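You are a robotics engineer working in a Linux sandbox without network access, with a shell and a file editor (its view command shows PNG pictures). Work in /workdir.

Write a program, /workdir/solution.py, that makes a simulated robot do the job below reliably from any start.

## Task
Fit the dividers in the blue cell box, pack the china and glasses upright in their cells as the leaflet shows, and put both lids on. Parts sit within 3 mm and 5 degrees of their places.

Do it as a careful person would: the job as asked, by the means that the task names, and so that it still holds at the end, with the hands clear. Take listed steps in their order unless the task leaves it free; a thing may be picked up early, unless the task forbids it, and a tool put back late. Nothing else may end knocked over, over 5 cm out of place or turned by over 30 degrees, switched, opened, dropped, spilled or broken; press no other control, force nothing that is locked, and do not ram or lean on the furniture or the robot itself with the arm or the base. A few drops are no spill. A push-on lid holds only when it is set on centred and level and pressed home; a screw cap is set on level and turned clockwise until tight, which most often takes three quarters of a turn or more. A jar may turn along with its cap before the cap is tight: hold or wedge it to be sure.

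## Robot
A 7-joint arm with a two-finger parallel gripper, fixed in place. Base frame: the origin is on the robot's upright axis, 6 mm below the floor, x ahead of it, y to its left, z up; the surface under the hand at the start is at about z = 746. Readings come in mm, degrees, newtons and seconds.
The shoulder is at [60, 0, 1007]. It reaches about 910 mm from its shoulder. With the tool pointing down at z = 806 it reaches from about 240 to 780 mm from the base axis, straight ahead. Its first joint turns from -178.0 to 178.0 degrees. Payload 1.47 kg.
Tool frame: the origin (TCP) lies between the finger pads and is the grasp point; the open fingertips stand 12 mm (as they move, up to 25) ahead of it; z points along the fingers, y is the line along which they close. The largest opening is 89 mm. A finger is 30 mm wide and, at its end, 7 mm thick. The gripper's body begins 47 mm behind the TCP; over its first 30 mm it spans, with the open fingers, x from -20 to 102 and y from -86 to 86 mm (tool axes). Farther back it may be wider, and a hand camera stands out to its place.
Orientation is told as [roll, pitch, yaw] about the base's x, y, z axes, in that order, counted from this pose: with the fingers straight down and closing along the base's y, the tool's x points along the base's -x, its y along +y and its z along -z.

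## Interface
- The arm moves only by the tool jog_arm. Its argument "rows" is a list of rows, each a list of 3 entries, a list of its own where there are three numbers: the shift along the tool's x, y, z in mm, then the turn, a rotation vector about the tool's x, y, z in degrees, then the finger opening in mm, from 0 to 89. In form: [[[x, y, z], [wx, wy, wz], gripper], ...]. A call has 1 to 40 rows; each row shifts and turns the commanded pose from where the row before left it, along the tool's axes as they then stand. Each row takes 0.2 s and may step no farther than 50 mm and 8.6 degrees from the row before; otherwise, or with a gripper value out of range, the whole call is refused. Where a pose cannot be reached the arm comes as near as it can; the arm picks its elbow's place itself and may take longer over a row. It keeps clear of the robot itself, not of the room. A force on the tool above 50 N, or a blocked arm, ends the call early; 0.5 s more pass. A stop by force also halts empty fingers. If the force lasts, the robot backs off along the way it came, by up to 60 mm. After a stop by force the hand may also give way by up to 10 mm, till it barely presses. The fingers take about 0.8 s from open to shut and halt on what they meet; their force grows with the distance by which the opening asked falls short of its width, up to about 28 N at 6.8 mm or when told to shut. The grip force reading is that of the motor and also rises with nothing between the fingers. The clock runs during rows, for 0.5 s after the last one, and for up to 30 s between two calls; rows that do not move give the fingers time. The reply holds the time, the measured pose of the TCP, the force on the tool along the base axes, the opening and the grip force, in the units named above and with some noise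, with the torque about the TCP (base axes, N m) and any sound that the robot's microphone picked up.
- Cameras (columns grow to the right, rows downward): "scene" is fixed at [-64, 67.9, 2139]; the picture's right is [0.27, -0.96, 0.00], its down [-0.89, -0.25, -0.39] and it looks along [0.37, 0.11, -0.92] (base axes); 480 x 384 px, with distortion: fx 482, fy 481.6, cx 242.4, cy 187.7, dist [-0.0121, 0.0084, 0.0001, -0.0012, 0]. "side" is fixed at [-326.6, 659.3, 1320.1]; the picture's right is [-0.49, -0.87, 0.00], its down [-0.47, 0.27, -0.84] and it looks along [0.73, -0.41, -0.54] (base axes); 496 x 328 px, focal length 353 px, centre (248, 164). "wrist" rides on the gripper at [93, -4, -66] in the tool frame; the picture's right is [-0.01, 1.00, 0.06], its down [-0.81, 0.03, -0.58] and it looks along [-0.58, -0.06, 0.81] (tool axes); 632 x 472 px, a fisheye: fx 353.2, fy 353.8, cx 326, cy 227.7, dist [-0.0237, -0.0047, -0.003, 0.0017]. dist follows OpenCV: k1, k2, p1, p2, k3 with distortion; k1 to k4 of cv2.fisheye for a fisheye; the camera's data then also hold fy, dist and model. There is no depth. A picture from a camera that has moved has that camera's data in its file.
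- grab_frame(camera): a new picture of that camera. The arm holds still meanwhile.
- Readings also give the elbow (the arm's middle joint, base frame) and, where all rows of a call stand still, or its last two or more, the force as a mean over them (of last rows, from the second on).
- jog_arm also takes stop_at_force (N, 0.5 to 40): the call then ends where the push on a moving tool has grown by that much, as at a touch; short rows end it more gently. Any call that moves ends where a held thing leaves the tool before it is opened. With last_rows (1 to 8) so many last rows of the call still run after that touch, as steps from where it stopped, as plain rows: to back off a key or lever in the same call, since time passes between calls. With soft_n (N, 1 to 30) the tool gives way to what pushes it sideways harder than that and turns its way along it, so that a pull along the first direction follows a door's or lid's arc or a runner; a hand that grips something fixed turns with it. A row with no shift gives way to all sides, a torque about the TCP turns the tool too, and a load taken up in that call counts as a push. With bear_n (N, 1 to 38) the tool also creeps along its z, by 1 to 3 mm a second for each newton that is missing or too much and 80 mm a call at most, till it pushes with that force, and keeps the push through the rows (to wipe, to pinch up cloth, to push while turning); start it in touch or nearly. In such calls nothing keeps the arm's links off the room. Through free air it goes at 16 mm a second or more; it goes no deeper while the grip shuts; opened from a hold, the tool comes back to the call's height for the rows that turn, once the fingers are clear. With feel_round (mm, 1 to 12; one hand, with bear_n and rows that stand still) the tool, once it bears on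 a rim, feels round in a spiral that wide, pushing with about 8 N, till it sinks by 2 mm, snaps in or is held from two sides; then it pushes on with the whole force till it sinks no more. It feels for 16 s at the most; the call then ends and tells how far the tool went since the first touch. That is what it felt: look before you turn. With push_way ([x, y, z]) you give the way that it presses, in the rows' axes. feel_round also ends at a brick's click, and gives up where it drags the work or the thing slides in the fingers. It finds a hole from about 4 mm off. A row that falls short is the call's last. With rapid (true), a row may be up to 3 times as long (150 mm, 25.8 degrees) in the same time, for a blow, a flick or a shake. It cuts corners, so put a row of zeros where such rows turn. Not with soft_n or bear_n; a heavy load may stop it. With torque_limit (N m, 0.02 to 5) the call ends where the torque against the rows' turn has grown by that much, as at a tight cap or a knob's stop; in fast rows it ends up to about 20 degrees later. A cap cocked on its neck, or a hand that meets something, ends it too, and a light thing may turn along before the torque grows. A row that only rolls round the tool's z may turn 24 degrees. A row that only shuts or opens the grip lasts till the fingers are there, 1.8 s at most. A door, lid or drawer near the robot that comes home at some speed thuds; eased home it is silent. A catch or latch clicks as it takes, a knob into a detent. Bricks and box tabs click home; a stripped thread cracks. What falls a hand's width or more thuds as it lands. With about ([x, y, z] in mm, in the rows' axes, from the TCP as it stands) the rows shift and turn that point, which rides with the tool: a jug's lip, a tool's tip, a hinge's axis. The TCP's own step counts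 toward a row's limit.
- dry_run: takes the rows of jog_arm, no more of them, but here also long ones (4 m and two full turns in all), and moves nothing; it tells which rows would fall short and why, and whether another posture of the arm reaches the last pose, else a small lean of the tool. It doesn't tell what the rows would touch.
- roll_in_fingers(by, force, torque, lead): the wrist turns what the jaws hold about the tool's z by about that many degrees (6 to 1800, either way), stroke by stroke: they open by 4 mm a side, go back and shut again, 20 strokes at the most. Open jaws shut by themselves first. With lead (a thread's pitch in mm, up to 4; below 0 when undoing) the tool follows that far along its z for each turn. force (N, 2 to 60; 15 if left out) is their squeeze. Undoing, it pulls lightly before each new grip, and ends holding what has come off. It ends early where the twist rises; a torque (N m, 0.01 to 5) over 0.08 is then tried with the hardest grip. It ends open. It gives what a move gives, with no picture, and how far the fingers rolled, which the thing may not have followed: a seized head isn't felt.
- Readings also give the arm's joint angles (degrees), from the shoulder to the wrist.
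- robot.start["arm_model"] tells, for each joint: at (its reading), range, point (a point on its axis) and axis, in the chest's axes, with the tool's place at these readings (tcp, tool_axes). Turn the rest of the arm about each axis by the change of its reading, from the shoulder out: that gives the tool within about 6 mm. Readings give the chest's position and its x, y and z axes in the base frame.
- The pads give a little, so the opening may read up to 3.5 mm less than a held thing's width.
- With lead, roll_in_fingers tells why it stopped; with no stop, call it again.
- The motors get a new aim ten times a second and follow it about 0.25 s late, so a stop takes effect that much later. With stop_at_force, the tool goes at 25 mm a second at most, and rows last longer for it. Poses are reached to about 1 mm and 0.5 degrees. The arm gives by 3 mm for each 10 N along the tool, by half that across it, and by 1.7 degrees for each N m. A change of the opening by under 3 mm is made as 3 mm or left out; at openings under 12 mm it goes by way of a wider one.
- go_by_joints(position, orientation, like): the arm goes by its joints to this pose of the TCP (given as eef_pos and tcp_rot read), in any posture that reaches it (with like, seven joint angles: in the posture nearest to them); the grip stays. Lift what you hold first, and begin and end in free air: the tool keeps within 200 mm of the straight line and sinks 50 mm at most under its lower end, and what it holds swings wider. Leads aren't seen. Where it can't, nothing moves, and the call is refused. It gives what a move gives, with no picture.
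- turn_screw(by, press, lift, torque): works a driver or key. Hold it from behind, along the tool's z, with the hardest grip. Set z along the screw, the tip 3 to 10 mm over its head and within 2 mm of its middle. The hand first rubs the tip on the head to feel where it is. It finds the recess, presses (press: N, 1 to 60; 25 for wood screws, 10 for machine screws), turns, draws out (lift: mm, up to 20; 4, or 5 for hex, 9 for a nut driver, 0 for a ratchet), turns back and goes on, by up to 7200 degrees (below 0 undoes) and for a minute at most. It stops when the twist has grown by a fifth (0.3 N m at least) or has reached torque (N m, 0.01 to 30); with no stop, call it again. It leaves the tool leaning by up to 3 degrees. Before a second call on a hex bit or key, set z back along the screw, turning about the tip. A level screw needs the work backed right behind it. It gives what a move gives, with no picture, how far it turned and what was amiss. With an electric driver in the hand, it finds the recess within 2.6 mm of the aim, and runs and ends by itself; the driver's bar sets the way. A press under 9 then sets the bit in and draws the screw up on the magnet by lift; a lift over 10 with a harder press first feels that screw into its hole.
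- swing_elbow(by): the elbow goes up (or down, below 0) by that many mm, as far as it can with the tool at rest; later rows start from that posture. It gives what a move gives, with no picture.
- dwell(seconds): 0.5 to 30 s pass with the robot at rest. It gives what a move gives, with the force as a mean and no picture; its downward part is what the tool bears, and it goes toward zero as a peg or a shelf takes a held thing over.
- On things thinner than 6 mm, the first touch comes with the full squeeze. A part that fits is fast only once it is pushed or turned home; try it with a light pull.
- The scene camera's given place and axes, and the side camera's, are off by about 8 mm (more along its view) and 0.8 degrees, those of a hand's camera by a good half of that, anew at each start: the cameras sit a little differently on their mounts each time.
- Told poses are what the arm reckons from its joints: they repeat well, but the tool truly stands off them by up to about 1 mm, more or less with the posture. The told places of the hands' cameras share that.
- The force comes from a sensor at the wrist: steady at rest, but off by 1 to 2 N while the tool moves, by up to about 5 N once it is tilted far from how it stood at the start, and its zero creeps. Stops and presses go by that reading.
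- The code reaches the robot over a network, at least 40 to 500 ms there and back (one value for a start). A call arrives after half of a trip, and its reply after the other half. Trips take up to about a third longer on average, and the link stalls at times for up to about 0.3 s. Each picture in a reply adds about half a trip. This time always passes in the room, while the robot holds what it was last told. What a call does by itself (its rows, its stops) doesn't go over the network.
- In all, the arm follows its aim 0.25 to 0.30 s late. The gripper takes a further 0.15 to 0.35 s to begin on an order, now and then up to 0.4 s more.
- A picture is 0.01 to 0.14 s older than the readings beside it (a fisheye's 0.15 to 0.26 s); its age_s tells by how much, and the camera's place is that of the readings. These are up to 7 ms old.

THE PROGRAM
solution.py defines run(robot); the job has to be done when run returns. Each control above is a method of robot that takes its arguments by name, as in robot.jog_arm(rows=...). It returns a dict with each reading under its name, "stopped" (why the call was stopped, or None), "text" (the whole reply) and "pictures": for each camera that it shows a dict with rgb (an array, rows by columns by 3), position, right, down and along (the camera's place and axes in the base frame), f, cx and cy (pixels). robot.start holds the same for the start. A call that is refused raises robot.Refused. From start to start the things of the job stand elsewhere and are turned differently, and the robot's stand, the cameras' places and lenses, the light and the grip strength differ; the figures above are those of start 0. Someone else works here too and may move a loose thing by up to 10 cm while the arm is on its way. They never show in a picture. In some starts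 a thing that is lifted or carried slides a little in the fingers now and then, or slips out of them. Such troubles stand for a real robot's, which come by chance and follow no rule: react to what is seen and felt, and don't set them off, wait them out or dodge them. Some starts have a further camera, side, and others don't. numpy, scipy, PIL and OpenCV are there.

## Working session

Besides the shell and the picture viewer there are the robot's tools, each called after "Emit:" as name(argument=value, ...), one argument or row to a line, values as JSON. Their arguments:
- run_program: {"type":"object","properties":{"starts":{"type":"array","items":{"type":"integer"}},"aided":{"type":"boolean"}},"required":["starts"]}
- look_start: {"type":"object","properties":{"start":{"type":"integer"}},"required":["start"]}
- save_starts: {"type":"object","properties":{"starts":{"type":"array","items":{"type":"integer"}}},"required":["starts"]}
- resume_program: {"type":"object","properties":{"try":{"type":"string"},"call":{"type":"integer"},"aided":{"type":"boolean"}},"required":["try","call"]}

Start 0 reads:
t: 0.0
eef_pos: [373.5, 133.1, 1038.1]
tcp_rot: [0.0, 0.0, -0.1]
force: [0.0, 0.0, 0.0]
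wrist_torque: [0.0, 0.0, 0.0]
finger_gap: 88.7
grip_force: 0.1
joint angles: [73.4, -36.7, -38.2, 129.9, -22.0, 81.1, -135.2]
elbow: [51.0, -145.0, 1267.0]
chest position: [0.1, -0.0, 1007.0]
chest axes: [[1.0, -0.0004, 0.0], [0.0004, 1.0, 0.0], [0.0, 0.0, 1.0]]
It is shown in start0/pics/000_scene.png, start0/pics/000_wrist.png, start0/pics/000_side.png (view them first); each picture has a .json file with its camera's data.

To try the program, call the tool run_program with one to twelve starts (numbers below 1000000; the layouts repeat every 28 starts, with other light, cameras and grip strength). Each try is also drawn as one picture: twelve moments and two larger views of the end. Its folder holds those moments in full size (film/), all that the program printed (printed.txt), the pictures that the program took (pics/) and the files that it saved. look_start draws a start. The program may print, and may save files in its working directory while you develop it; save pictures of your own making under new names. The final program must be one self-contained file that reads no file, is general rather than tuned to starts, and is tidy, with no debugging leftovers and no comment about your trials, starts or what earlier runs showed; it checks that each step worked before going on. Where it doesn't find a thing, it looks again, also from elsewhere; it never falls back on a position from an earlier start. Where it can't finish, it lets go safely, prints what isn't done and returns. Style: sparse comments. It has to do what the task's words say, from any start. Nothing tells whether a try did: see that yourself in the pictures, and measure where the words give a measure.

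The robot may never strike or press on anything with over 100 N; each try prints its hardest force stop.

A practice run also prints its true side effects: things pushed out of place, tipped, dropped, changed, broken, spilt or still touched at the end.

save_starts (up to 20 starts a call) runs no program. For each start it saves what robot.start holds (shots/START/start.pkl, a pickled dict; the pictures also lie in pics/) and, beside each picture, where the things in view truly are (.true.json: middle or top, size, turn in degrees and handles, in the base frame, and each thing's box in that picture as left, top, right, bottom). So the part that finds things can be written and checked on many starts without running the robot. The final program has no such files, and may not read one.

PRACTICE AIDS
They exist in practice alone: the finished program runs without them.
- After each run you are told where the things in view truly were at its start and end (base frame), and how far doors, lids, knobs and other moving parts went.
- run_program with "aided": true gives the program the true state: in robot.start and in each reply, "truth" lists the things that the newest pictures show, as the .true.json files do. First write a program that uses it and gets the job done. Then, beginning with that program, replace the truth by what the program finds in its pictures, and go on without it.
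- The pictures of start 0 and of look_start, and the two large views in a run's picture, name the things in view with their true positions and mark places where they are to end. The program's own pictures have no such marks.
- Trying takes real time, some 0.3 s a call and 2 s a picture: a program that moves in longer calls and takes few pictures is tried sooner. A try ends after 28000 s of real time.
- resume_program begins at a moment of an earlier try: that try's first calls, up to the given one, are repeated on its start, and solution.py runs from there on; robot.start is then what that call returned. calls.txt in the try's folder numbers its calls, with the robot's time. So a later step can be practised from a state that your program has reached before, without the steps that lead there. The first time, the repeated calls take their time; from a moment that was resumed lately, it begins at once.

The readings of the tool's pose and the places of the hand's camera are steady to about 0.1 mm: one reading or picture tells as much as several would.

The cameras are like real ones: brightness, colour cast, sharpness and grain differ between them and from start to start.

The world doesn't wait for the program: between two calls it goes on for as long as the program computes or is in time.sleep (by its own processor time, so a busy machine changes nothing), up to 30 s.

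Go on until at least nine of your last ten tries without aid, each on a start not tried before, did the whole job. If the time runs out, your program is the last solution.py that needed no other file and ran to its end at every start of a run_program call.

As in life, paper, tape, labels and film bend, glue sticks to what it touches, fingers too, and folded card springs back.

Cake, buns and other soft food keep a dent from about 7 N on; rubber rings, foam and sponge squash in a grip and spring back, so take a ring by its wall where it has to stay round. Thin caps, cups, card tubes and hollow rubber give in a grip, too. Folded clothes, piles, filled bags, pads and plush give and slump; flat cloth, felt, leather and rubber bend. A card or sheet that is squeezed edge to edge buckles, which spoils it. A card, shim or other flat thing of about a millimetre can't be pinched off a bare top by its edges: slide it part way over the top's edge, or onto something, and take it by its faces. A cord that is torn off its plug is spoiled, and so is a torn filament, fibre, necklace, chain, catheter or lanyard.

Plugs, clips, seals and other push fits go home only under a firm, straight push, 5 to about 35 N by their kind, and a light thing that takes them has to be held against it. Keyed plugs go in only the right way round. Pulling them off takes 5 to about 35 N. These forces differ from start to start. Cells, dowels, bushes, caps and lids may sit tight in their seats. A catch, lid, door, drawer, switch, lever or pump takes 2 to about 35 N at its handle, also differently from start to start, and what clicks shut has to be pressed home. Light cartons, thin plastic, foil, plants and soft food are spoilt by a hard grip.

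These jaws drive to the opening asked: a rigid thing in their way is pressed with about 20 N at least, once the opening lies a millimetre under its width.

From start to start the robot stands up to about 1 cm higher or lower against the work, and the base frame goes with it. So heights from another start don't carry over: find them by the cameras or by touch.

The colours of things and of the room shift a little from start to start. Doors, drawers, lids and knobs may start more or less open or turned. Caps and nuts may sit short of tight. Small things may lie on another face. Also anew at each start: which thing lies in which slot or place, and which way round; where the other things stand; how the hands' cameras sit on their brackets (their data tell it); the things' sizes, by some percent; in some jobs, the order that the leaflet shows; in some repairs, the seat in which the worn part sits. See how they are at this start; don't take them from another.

```bash
cd /workdir; ls -laR . | head -50; cat start0/pics/*.json; nproc; free -g; python3 -c "import cv2, scipy, numpy; print(cv2.__version__, scipy.__version__, numpy.__version__)"
```

```text
.:
total 16
drwxr-xr-x  4 agent agent 4096 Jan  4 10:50 .
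drwxr-xr-x 22 root  root  4096 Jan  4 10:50 ..
drwxr-xr-x  2 agent agent 4096 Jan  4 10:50 pics
drwxr-xr-x  3 agent agent 4096 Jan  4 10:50 start0

./pics:
total 8
drwxr-xr-x 2 agent agent 4096 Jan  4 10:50 .
drwxr-xr-x 4 agent agent 4096 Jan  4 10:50 ..

./start0:
total 12
drwxr-xr-x 3 agent agent 4096 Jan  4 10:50 .
drwxr-xr-x 4 agent agent 4096 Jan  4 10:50 ..
drwxr-xr-x 2 agent agent 4096 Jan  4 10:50 pics

./start0/pics:
total 972
drwxr-xr-x 2 agent agent   4096 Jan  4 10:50 .
drwxr-xr-x 3 agent agent   4096 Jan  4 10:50 ..
-rw-r--r-- 1 agent agent    273 Jan  1  1970 000_scene.json
-rw-r--r-- 1 agent agent 284385 Jan  1  1970 000_scene.png
-rw-r--r-- 1 agent agent    198 Jan  1  1970 000_side.json
-rw-r--r-- 1 agent agent 291656 Jan  1  1970 000_side.png
-rw-r--r-- 1 agent agent    274 Jan  1  1970 000_wrist.json
-rw-r--r-- 1 agent agent 393086 Jan  1  1970 000_wrist.png
{"position": [-64.0, 67.9, 2139.0], "right": [0.2721, -0.9623, 0.0], "down": [-0.8873, -0.2509, -0.387], "along": [0.3724, 0.1053, -0.9221], "f": 482.0, "cx": 242.4, "cy": 187.7, "fy": 481.6, "dist": [-0.0121, 0.0084, 0.0001, -0.0012, 0], "model": "radial", "age_s": 0.086}{"position": [-326.6, 659.3, 1320.1], "right": [-0.4893, -0.8721, 0.0], "down": [-0.4725, 0.2651, -0.8405], "along": [0.7331, -0.4112, -0.5418], "f": 353.4, "cx": 248.0, "cy": 164.0, "age_s": 0.049}{"position": [281.3, 129.7, 1103.7], "right": [0.0118, 0.9978, -0.0653], "down": [0.8144, 0.0284, 0.5795], "along": [0.5802, -0.0601, -0.8123], "f": 353.2, "cx": 326.0, "cy": 227.7, "fy": 353.8, "dist": [-0.0237, -0.0047, -0.003, 0.0017], "model": "fisheye", "age_s": 0.252}2
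               total        used        free      shared  buff/cache   available
Mem:               3           0           3           0           0           3
Swap:              0           0           0
4.12.0 1.16.1 2.3.5
```

View /workdir/start0/pics/000_scene.png

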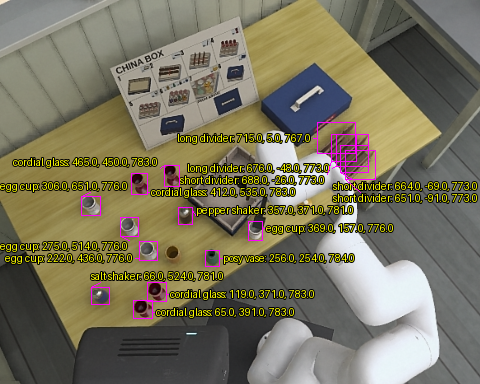

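View /workdir/start0/pics/000_wrist.png

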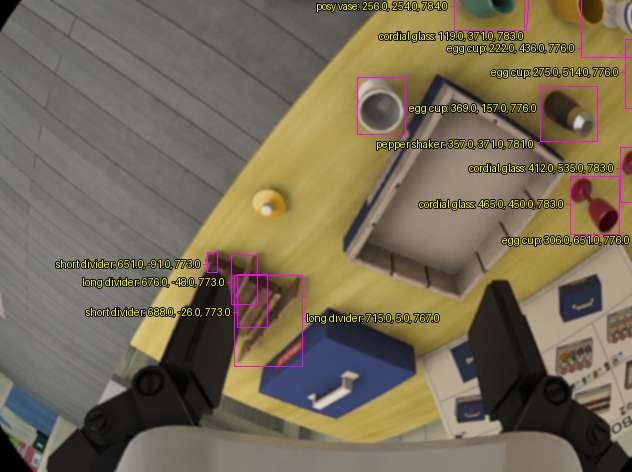

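View /workdir/start0/pics/000_side.png

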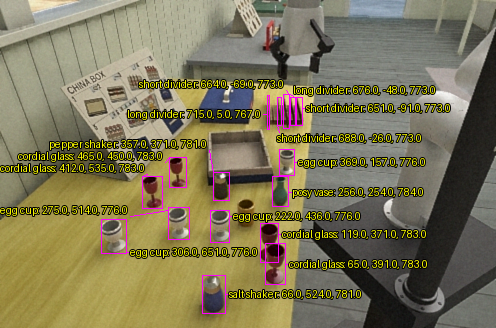

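Emit:
save_starts(
  starts=[0,1,2,3,4,5,6,7,8,9,10,11,12,13,14,15,16,17,18,19],
)

```text
shots/0: start.pkl, pics/000_scene.true.json, pics/000_wrist.true.json, pics/000_side.true.json
shots/1: start.pkl, pics/000_scene.true.json, pics/000_wrist.true.json, pics/000_side.true.json
shots/2: start.pkl, pics/000_scene.true.json, pics/000_wrist.true.json, pics/000_side.true.json
shots/3: start.pkl, pics/000_scene.true.json, pics/000_wrist.true.json, pics/000_side.true.json
shots/4: start.pkl, pics/000_scene.true.json, pics/000_wrist.true.json, pics/000_side.true.json
shots/5: start.pkl, pics/000_scene.true.json, pics/000_wrist.true.json, pics/000_side.true.json
shots/6: start.pkl, pics/000_scene.true.json, pics/000_wrist.true.json, pics/000_side.true.json
shots/7: start.pkl, pics/000_scene.true.json, pics/000_wrist.true.json, pics/000_side.true.json
shots/8: start.pkl, pics/000_scene.true.json, pics/000_wrist.true.json, pics/000_side.true.json
shots/9: start.pkl, pics/000_scene.true.json, pics/000_wrist.true.json, pics/000_side.true.json
shots/10: start.pkl, pics/000_scene.true.json, pics/000_wrist.true.json, pics/000_side.true.json
shots/11: start.pkl, pics/000_scene.true.json, pics/000_wrist.true.json, pics/000_side.true.json
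shots/12: start.pkl, pics/000_scene.true.json, pics/000_wrist.true.json, pics/000_side.true.json
shots/13: start.pkl, pics/000_scene.true.json, pics/000_wrist.true.json, pics/000_side.true.json
shots/14: start.pkl, pics/000_scene.true.json, pics/000_wrist.true.json, pics/000_side.true.json
shots/15: start.pkl, pics/000_scene.true.json, pics/000_wrist.true.json, pics/000_side.true.json
shots/16: start.pkl, pics/000_scene.true.json, pics/000_wrist.true.json, pics/000_side.true.json
shots/17: start.pkl, pics/000_scene.true.json, pics/000_wrist.true.json, pics/000_side.true.json
shots/18: start.pkl, pics/000_scene.true.json, pics/000_wrist.true.json, pics/000_side.true.json
shots/19: start.pkl, pics/000_scene.true.json, pics/000_wrist.true.json, pics/000_side.true.json
```

Emit:
look_start(
  start=1,
)

```text
t: 0.0
eef_pos: [487.7, -36.4, 1020.1]
tcp_rot: [0.0, -0.1, 0.0]
force: [0.0, 0.0, 0.0]
wrist_torque: [0.0, 0.0, 0.0]
finger_gap: 88.8
grip_force: 0.0
joint angles: [82.3, -39.6, -67.6, 115.9, -36.5, 83.1, -154.6]
elbow: [85.1, -176.0, 1246.0]
chest position: [0.1, -0.1, 1007.0]
chest axes: [[1.0, -0.0002, 0.0], [0.0002, 1.0, 0.0], [0.0, 0.0, 1.0]]
pictures: runs/002_start1/pics/000_scene.png, runs/002_start1/pics/000_wrist.png, runs/002_start1/pics/000_side.png
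```

```bash
cd /workdir; ls shots/0 shots/0/pics; cat shots/0/pics/000_scene.true.json; echo; python3 -c "
import pickle
d=pickle.load(open('shots/0/start.pkl','rb'))
for k,v in d.items():
    if k=='pictures':
        for c,p in v.items():
            print(c,{a:(b if a!='rgb' else b.shape) for a,b in p.items()})
    else: print(k,v)
"
```

```text
shots/0:
pics
start.pkl

shots/0/pics:
000_scene.json
000_scene.png
000_scene.true.json
000_side.json
000_side.png
000_side.true.json
000_wrist.json
000_wrist.png
000_wrist.true.json
{"time_s": 0.0, "things": [{"name": "long divider", "centre": [715.0, 5.0, 767.0], "size": [220.0, 4.0, 42.0], "yaw": 147.0, "tilt": 0, "foot_top_z": [746.0, 788.0], "box": [317, 122, 355, 153]}, {"name": "long divider", "centre": [676.0, -48.0, 773.0], "size": [220.0, 4.0, 42.0], "yaw": 150.0, "tilt": 0, "foot_top_z": [752.0, 794.0], "box": [336, 134, 368, 166]}, {"name": "short divider", "centre": [688.0, -26.0, 773.0], "size": [166.0, 4.0, 42.0], "yaw": 150.0, "tilt": 0, "foot_top_z": [752.0, 794.0], "box": [331, 134, 356, 161]}, {"name": "short divider", "centre": [664.0, -69.0, 773.0], "size": [166.0, 4.0, 42.0], "yaw": 150.0, "tilt": 0, "foot_top_z": [752.0, 794.0], "box": [340, 145, 368, 172]}, {"name": "short divider", "centre": [651.0, -91.0, 773.0], "size": [166.0, 4.0, 42.0], "yaw": 150.0, "tilt": 0, "foot_top_z": [752.0, 794.0], "box": [345, 150, 375, 179]}, {"name": "cordial glass", "centre": [65.0, 391.0, 783.0], "size": [39.0, 39.0, 74.0], "yaw": 171.0, "tilt": 0, "foot_top_z": [746.0, 820.0], "box": [133, 300, 152, 318]}, {"name": "cordial glass", "centre": [412.0, 535.0, 783.0], "size": [39.0, 39.0, 74.0], "yaw": 15.0, "tilt": 0, "foot_top_z": [746.0, 820.0], "box": [131, 173, 147, 194]}, {"name": "cordial glass", "centre": [465.0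, 450.0, 783.0], "size": [39.0, 39.0, 74.0], "yaw": -88.0, "tilt": 0, "foot_top_z": [746.0, 820.0], "box": [164, 165, 179, 186]}, {"name": "cordial glass", "centre": [119.0, 371.0, 783.0], "size": [39.0, 39.0, 74.0], "yaw": 140.0, "tilt": 0, "foot_top_z": [746.0, 820.0], "box": [147, 282, 166, 301]}, {"name": "egg cup", "centre": [275.0, 514.0, 776.0], "size": [40.0, 40.0, 61.0], "yaw": 153.0, "tilt": 0, "foot_top_z": [746.0, 807.0], "box": [120, 217, 138, 236]}, {"name": "egg cup", "centre": [369.0, 157.0, 776.0], "size": [40.0, 40.0, 61.0], "yaw": 105.0, "tilt": 0, "foot_top_z": [746.0, 807.0], "box": [248, 221, 262, 240]}, {"name": "egg cup", "centre": [222.0, 436.0, 776.0], "size": [40.0, 40.0, 61.0], "yaw": -40.0, "tilt": 0, "foot_top_z": [746.0, 807.0], "box": [139, 241, 157, 260]}, {"name": "egg cup", "centre": [306.0, 651.0, 776.0], "size": [40.0, 40.0, 61.0], "yaw": 26.0, "tilt": 0, "foot_top_z": [746.0, 807.0], "box": [81, 196, 100, 215]}, {"name": "salt shaker", "centre": [66.0, 524.0, 781.0], "size": [40.0, 40.0, 70.0], "yaw": -124.0, "tilt": 0, "foot_top_z": [746.0, 816.0], "box": [91, 287, 109, 304]}, {"name": "pepper shaker", "centre": [357.0, 371.0, 781.0], "size": [40.0, 40.0, 70.0], "yaw": -38.0, "tilt": 0, "foot_top_z": [746.0, 816.0], "box": [178, 207, 192, 224]}, {"name": "posy vase", "centre": [256.0, 254.0, 784.0], "size": [40.0, 40.0, 75.0], "yaw": -122.0, "tilt": 0, "foot_top_z": [746.0, 821.0], "box": [205, 250, 219, 266]}]}
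stopped None
text t: 0.0
eef_pos: [373.5, 133.1, 1038.1]
tcp_rot: [0.0, 0.0, -0.1]
force: [0.0, 0.0, 0.0]
wrist_torque: [0.0, 0.0, 0.0]
finger_gap: 88.7
grip_force: 0.1
joint angles: [73.4, -36.7, -38.2, 129.9, -22.0, 81.1, -135.2]
elbow: [51.0, -145.0, 1267.0]
chest position: [0.1, -0.0, 1007.0]
chest axes: [[1.0, -0.0004, 0.0], [0.0004, 1.0, 0.0], [0.0, 0.0, 1.0]]
t 0.0
eef_pos [373.5, 133.1, 1038.1]
tcp_rot [0.0, 0.0, -0.1]
force [0.0, 0.0, 0.0]
wrist_torque [0.0, 0.0, 0.0]
finger_gap 88.7
grip_force 0.1
joint angles [73.4, -36.7, -38.2, 129.9, -22.0, 81.1, -135.2]
elbow [51.0, -145.0, 1267.0]
chest position [0.1, -0.0, 1007.0]
chest axes [[1.0, -0.0004, 0.0], [0.0004, 1.0, 0.0], [0.0, 0.0, 1.0]]
scene {'position': array([ -64. ,   67.9, 2139. ]), 'right': array([ 0.2721, -0.9623,  0.    ]), 'down': array([-0.8873, -0.2509, -0.387 ]), 'along': array([ 0.3724,  0.1053, -0.9221]), 'f': 482.0, 'cx': 242.4, 'cy': 187.7, 'fy': 481.6, 'dist': array([-0.0121,  0.0084,  0.0001, -0.0012,  0.    ]), 'model': 'radial', 'age_s': 0.086, 'rgb': (384, 480, 3)}
wrist {'position': array([ 281.3,  129.7, 1103.7]), 'right': array([ 0.0118,  0.9978, -0.0653]), 'down': array([0.8144, 0.0284, 0.5795]), 'along': array([ 0.5802, -0.0601, -0.8123]), 'f': 353.2, 'cx': 326.0, 'cy': 227.7, 'fy': 353.8, 'dist': array([-0.0237, -0.0047, -0.003 ,  0.0017]), 'model': 'fisheye', 'age_s': 0.252, 'rgb': (472, 632, 3)}
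side {'position': array([-326.6,  659.3, 1320.1]), 'right': array([-0.4893, -0.8721,  0.    ]), 'down': array([-0.4725,  0.2651, -0.8405]), 'along': array([ 0.7331, -0.4112, -0.5418]), 'f': 353.4, 'cx': 248.0, 'cy': 164.0, 'age_s': 0.049, 'rgb': (328, 496, 3)}
arm_model {'at': [73.43, -36.71, -38.24, 129.91, -21.98, 81.1, -135.24], 'range': [[-175.0, 175.0], [-116.0, 118.0], [-175.0, 175.0], [-3.0, 181.0], [-175.0, 175.0], [-95.0, 178.0], [-175.0, 175.0]], 'point': [[60.0, 0.0, 0.0], [60.0, 0.0, 0.0], [10.0, -167.9, 234.9], [50.6, -145.4, 259.5], [319.4, 79.8, 277.7], [319.4, 79.8, 277.7], [373.5, 133.3, 180.8]], 'axis': [[0.0, 0.0, 1.0], [-0.9585, 0.2852, 0.0], [-0.1705, -0.5729, 0.8017], [-0.6113, 0.6996, 0.37], [0.7022, 0.6951, -0.1542], [-0.7035, 0.7107, 0.0001], [0.0002, 0.0004, -1.0]], 'slides': [False, False, False, False, False, False, False], 'tcp': [373.5, 133.4, 31.0], 'tool_axes': [[-1.0, 0.0009, -0.0002], [0.0009, 1.0, 0.0004], [0.0002, 0.0004, -1.0]]}
```

Emit:
save_starts(
  starts=[20,21,22,23,24,25,26,27,28,29,30,31,32,33,34,35,36,37,38,39],
)

```text
shots/20: start.pkl, pics/000_scene.true.json, pics/000_wrist.true.json, pics/000_side.true.json
shots/21: start.pkl, pics/000_scene.true.json, pics/000_wrist.true.json, pics/000_side.true.json
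shots/22: start.pkl, pics/000_scene.true.json, pics/000_wrist.true.json, pics/000_side.true.json
shots/23: start.pkl, pics/000_scene.true.json, pics/000_wrist.true.json, pics/000_side.true.json
shots/24: start.pkl, pics/000_scene.true.json, pics/000_wrist.true.json, pics/000_side.true.json
shots/25: start.pkl, pics/000_scene.true.json, pics/000_wrist.true.json, pics/000_side.true.json
shots/26: start.pkl, pics/000_scene.true.json, pics/000_wrist.true.json, pics/000_side.true.json
shots/27: start.pkl, pics/000_scene.true.json, pics/000_wrist.true.json, pics/000_side.true.json
shots/28: start.pkl, pics/000_scene.true.json, pics/000_wrist.true.json, pics/000_side.true.json
shots/29: start.pkl, pics/000_scene.true.json, pics/000_wrist.true.json, pics/000_side.true.json
shots/30: start.pkl, pics/000_scene.true.json, pics/000_wrist.true.json, pics/000_side.true.json
shots/31: start.pkl, pics/000_scene.true.json, pics/000_wrist.true.json, pics/000_side.true.json
shots/32: start.pkl, pics/000_scene.true.json, pics/000_wrist.true.json, pics/000_side.true.json
shots/33: start.pkl, pics/000_scene.true.json, pics/000_wrist.true.json, pics/000_side.true.json
shots/34: start.pkl, pics/000_scene.true.json, pics/000_wrist.true.json, pics/000_side.true.json
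shots/35: start.pkl, pics/000_scene.true.json, pics/000_wrist.true.json, pics/000_side.true.json
shots/36: start.pkl, pics/000_scene.true.json, pics/000_wrist.true.json, pics/000_side.true.json
shots/37: start.pkl, pics/000_scene.true.json, pics/000_wrist.true.json, pics/000_side.true.json
shots/38: start.pkl, pics/000_scene.true.json, pics/000_wrist.true.json, pics/000_side.true.json
shots/39: start.pkl, pics/000_scene.true.json, pics/000_wrist.true.json, pics/000_side.true.json
```

View /workdir/runs/002_start1/pics/000_scene.png

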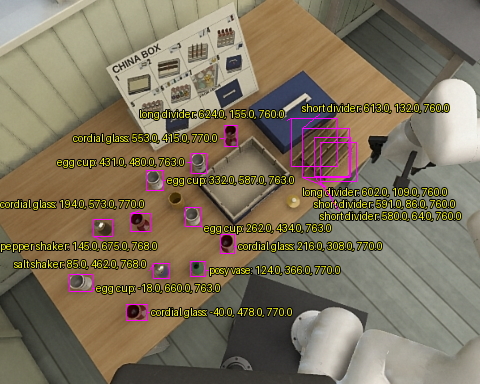

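```bash
cd /workdir; mkdir -p v; cat > mont.py <<'E'
import sys,cv2,numpy as np
def mont(files,cols,out,scale=1.0,crop=None):
    ims=[]
    for f in files:
        im=cv2.imread(f) if isinstance(f,str) else f
        if crop: im=im[crop[1]:crop[3],crop[0]:crop[2]]
        if scale!=1: im=cv2.resize(im,None,fx=scale,fy=scale,interpolation=cv2.INTER_CUBIC if scale>1 else cv2.INTER_AREA)
        ims.append(im)
    h=max(i.shape[0] for i in ims);w=max(i.shape[1] for i in ims)
    rows=(len(ims)+cols-1)//cols
    M=np.zeros((rows*h,cols*w,3),np.uint8)
    for k,i in enumerate(ims):
        M[(k//cols)*h:(k//cols)*h+i.shape[0],(k%cols)*w:(k%cols)*w+i.shape[1]]=i
    cv2.imwrite(out,M)
if __name__=='__main__':
    mont(sys.argv[4:],int(sys.argv[2]),sys.argv[1],float(sys.argv[3]))
E
python3 mont.py v/m1.png 4 1 shots/{0..11}/pics/000_scene.png
python3 mont.py v/m2.png 4 1 shots/{12..27}/pics/000_scene.png
python3 mont.py v/m3.png 1 3 shots/0/pics/000_side.png
```

```text
(no output)
```

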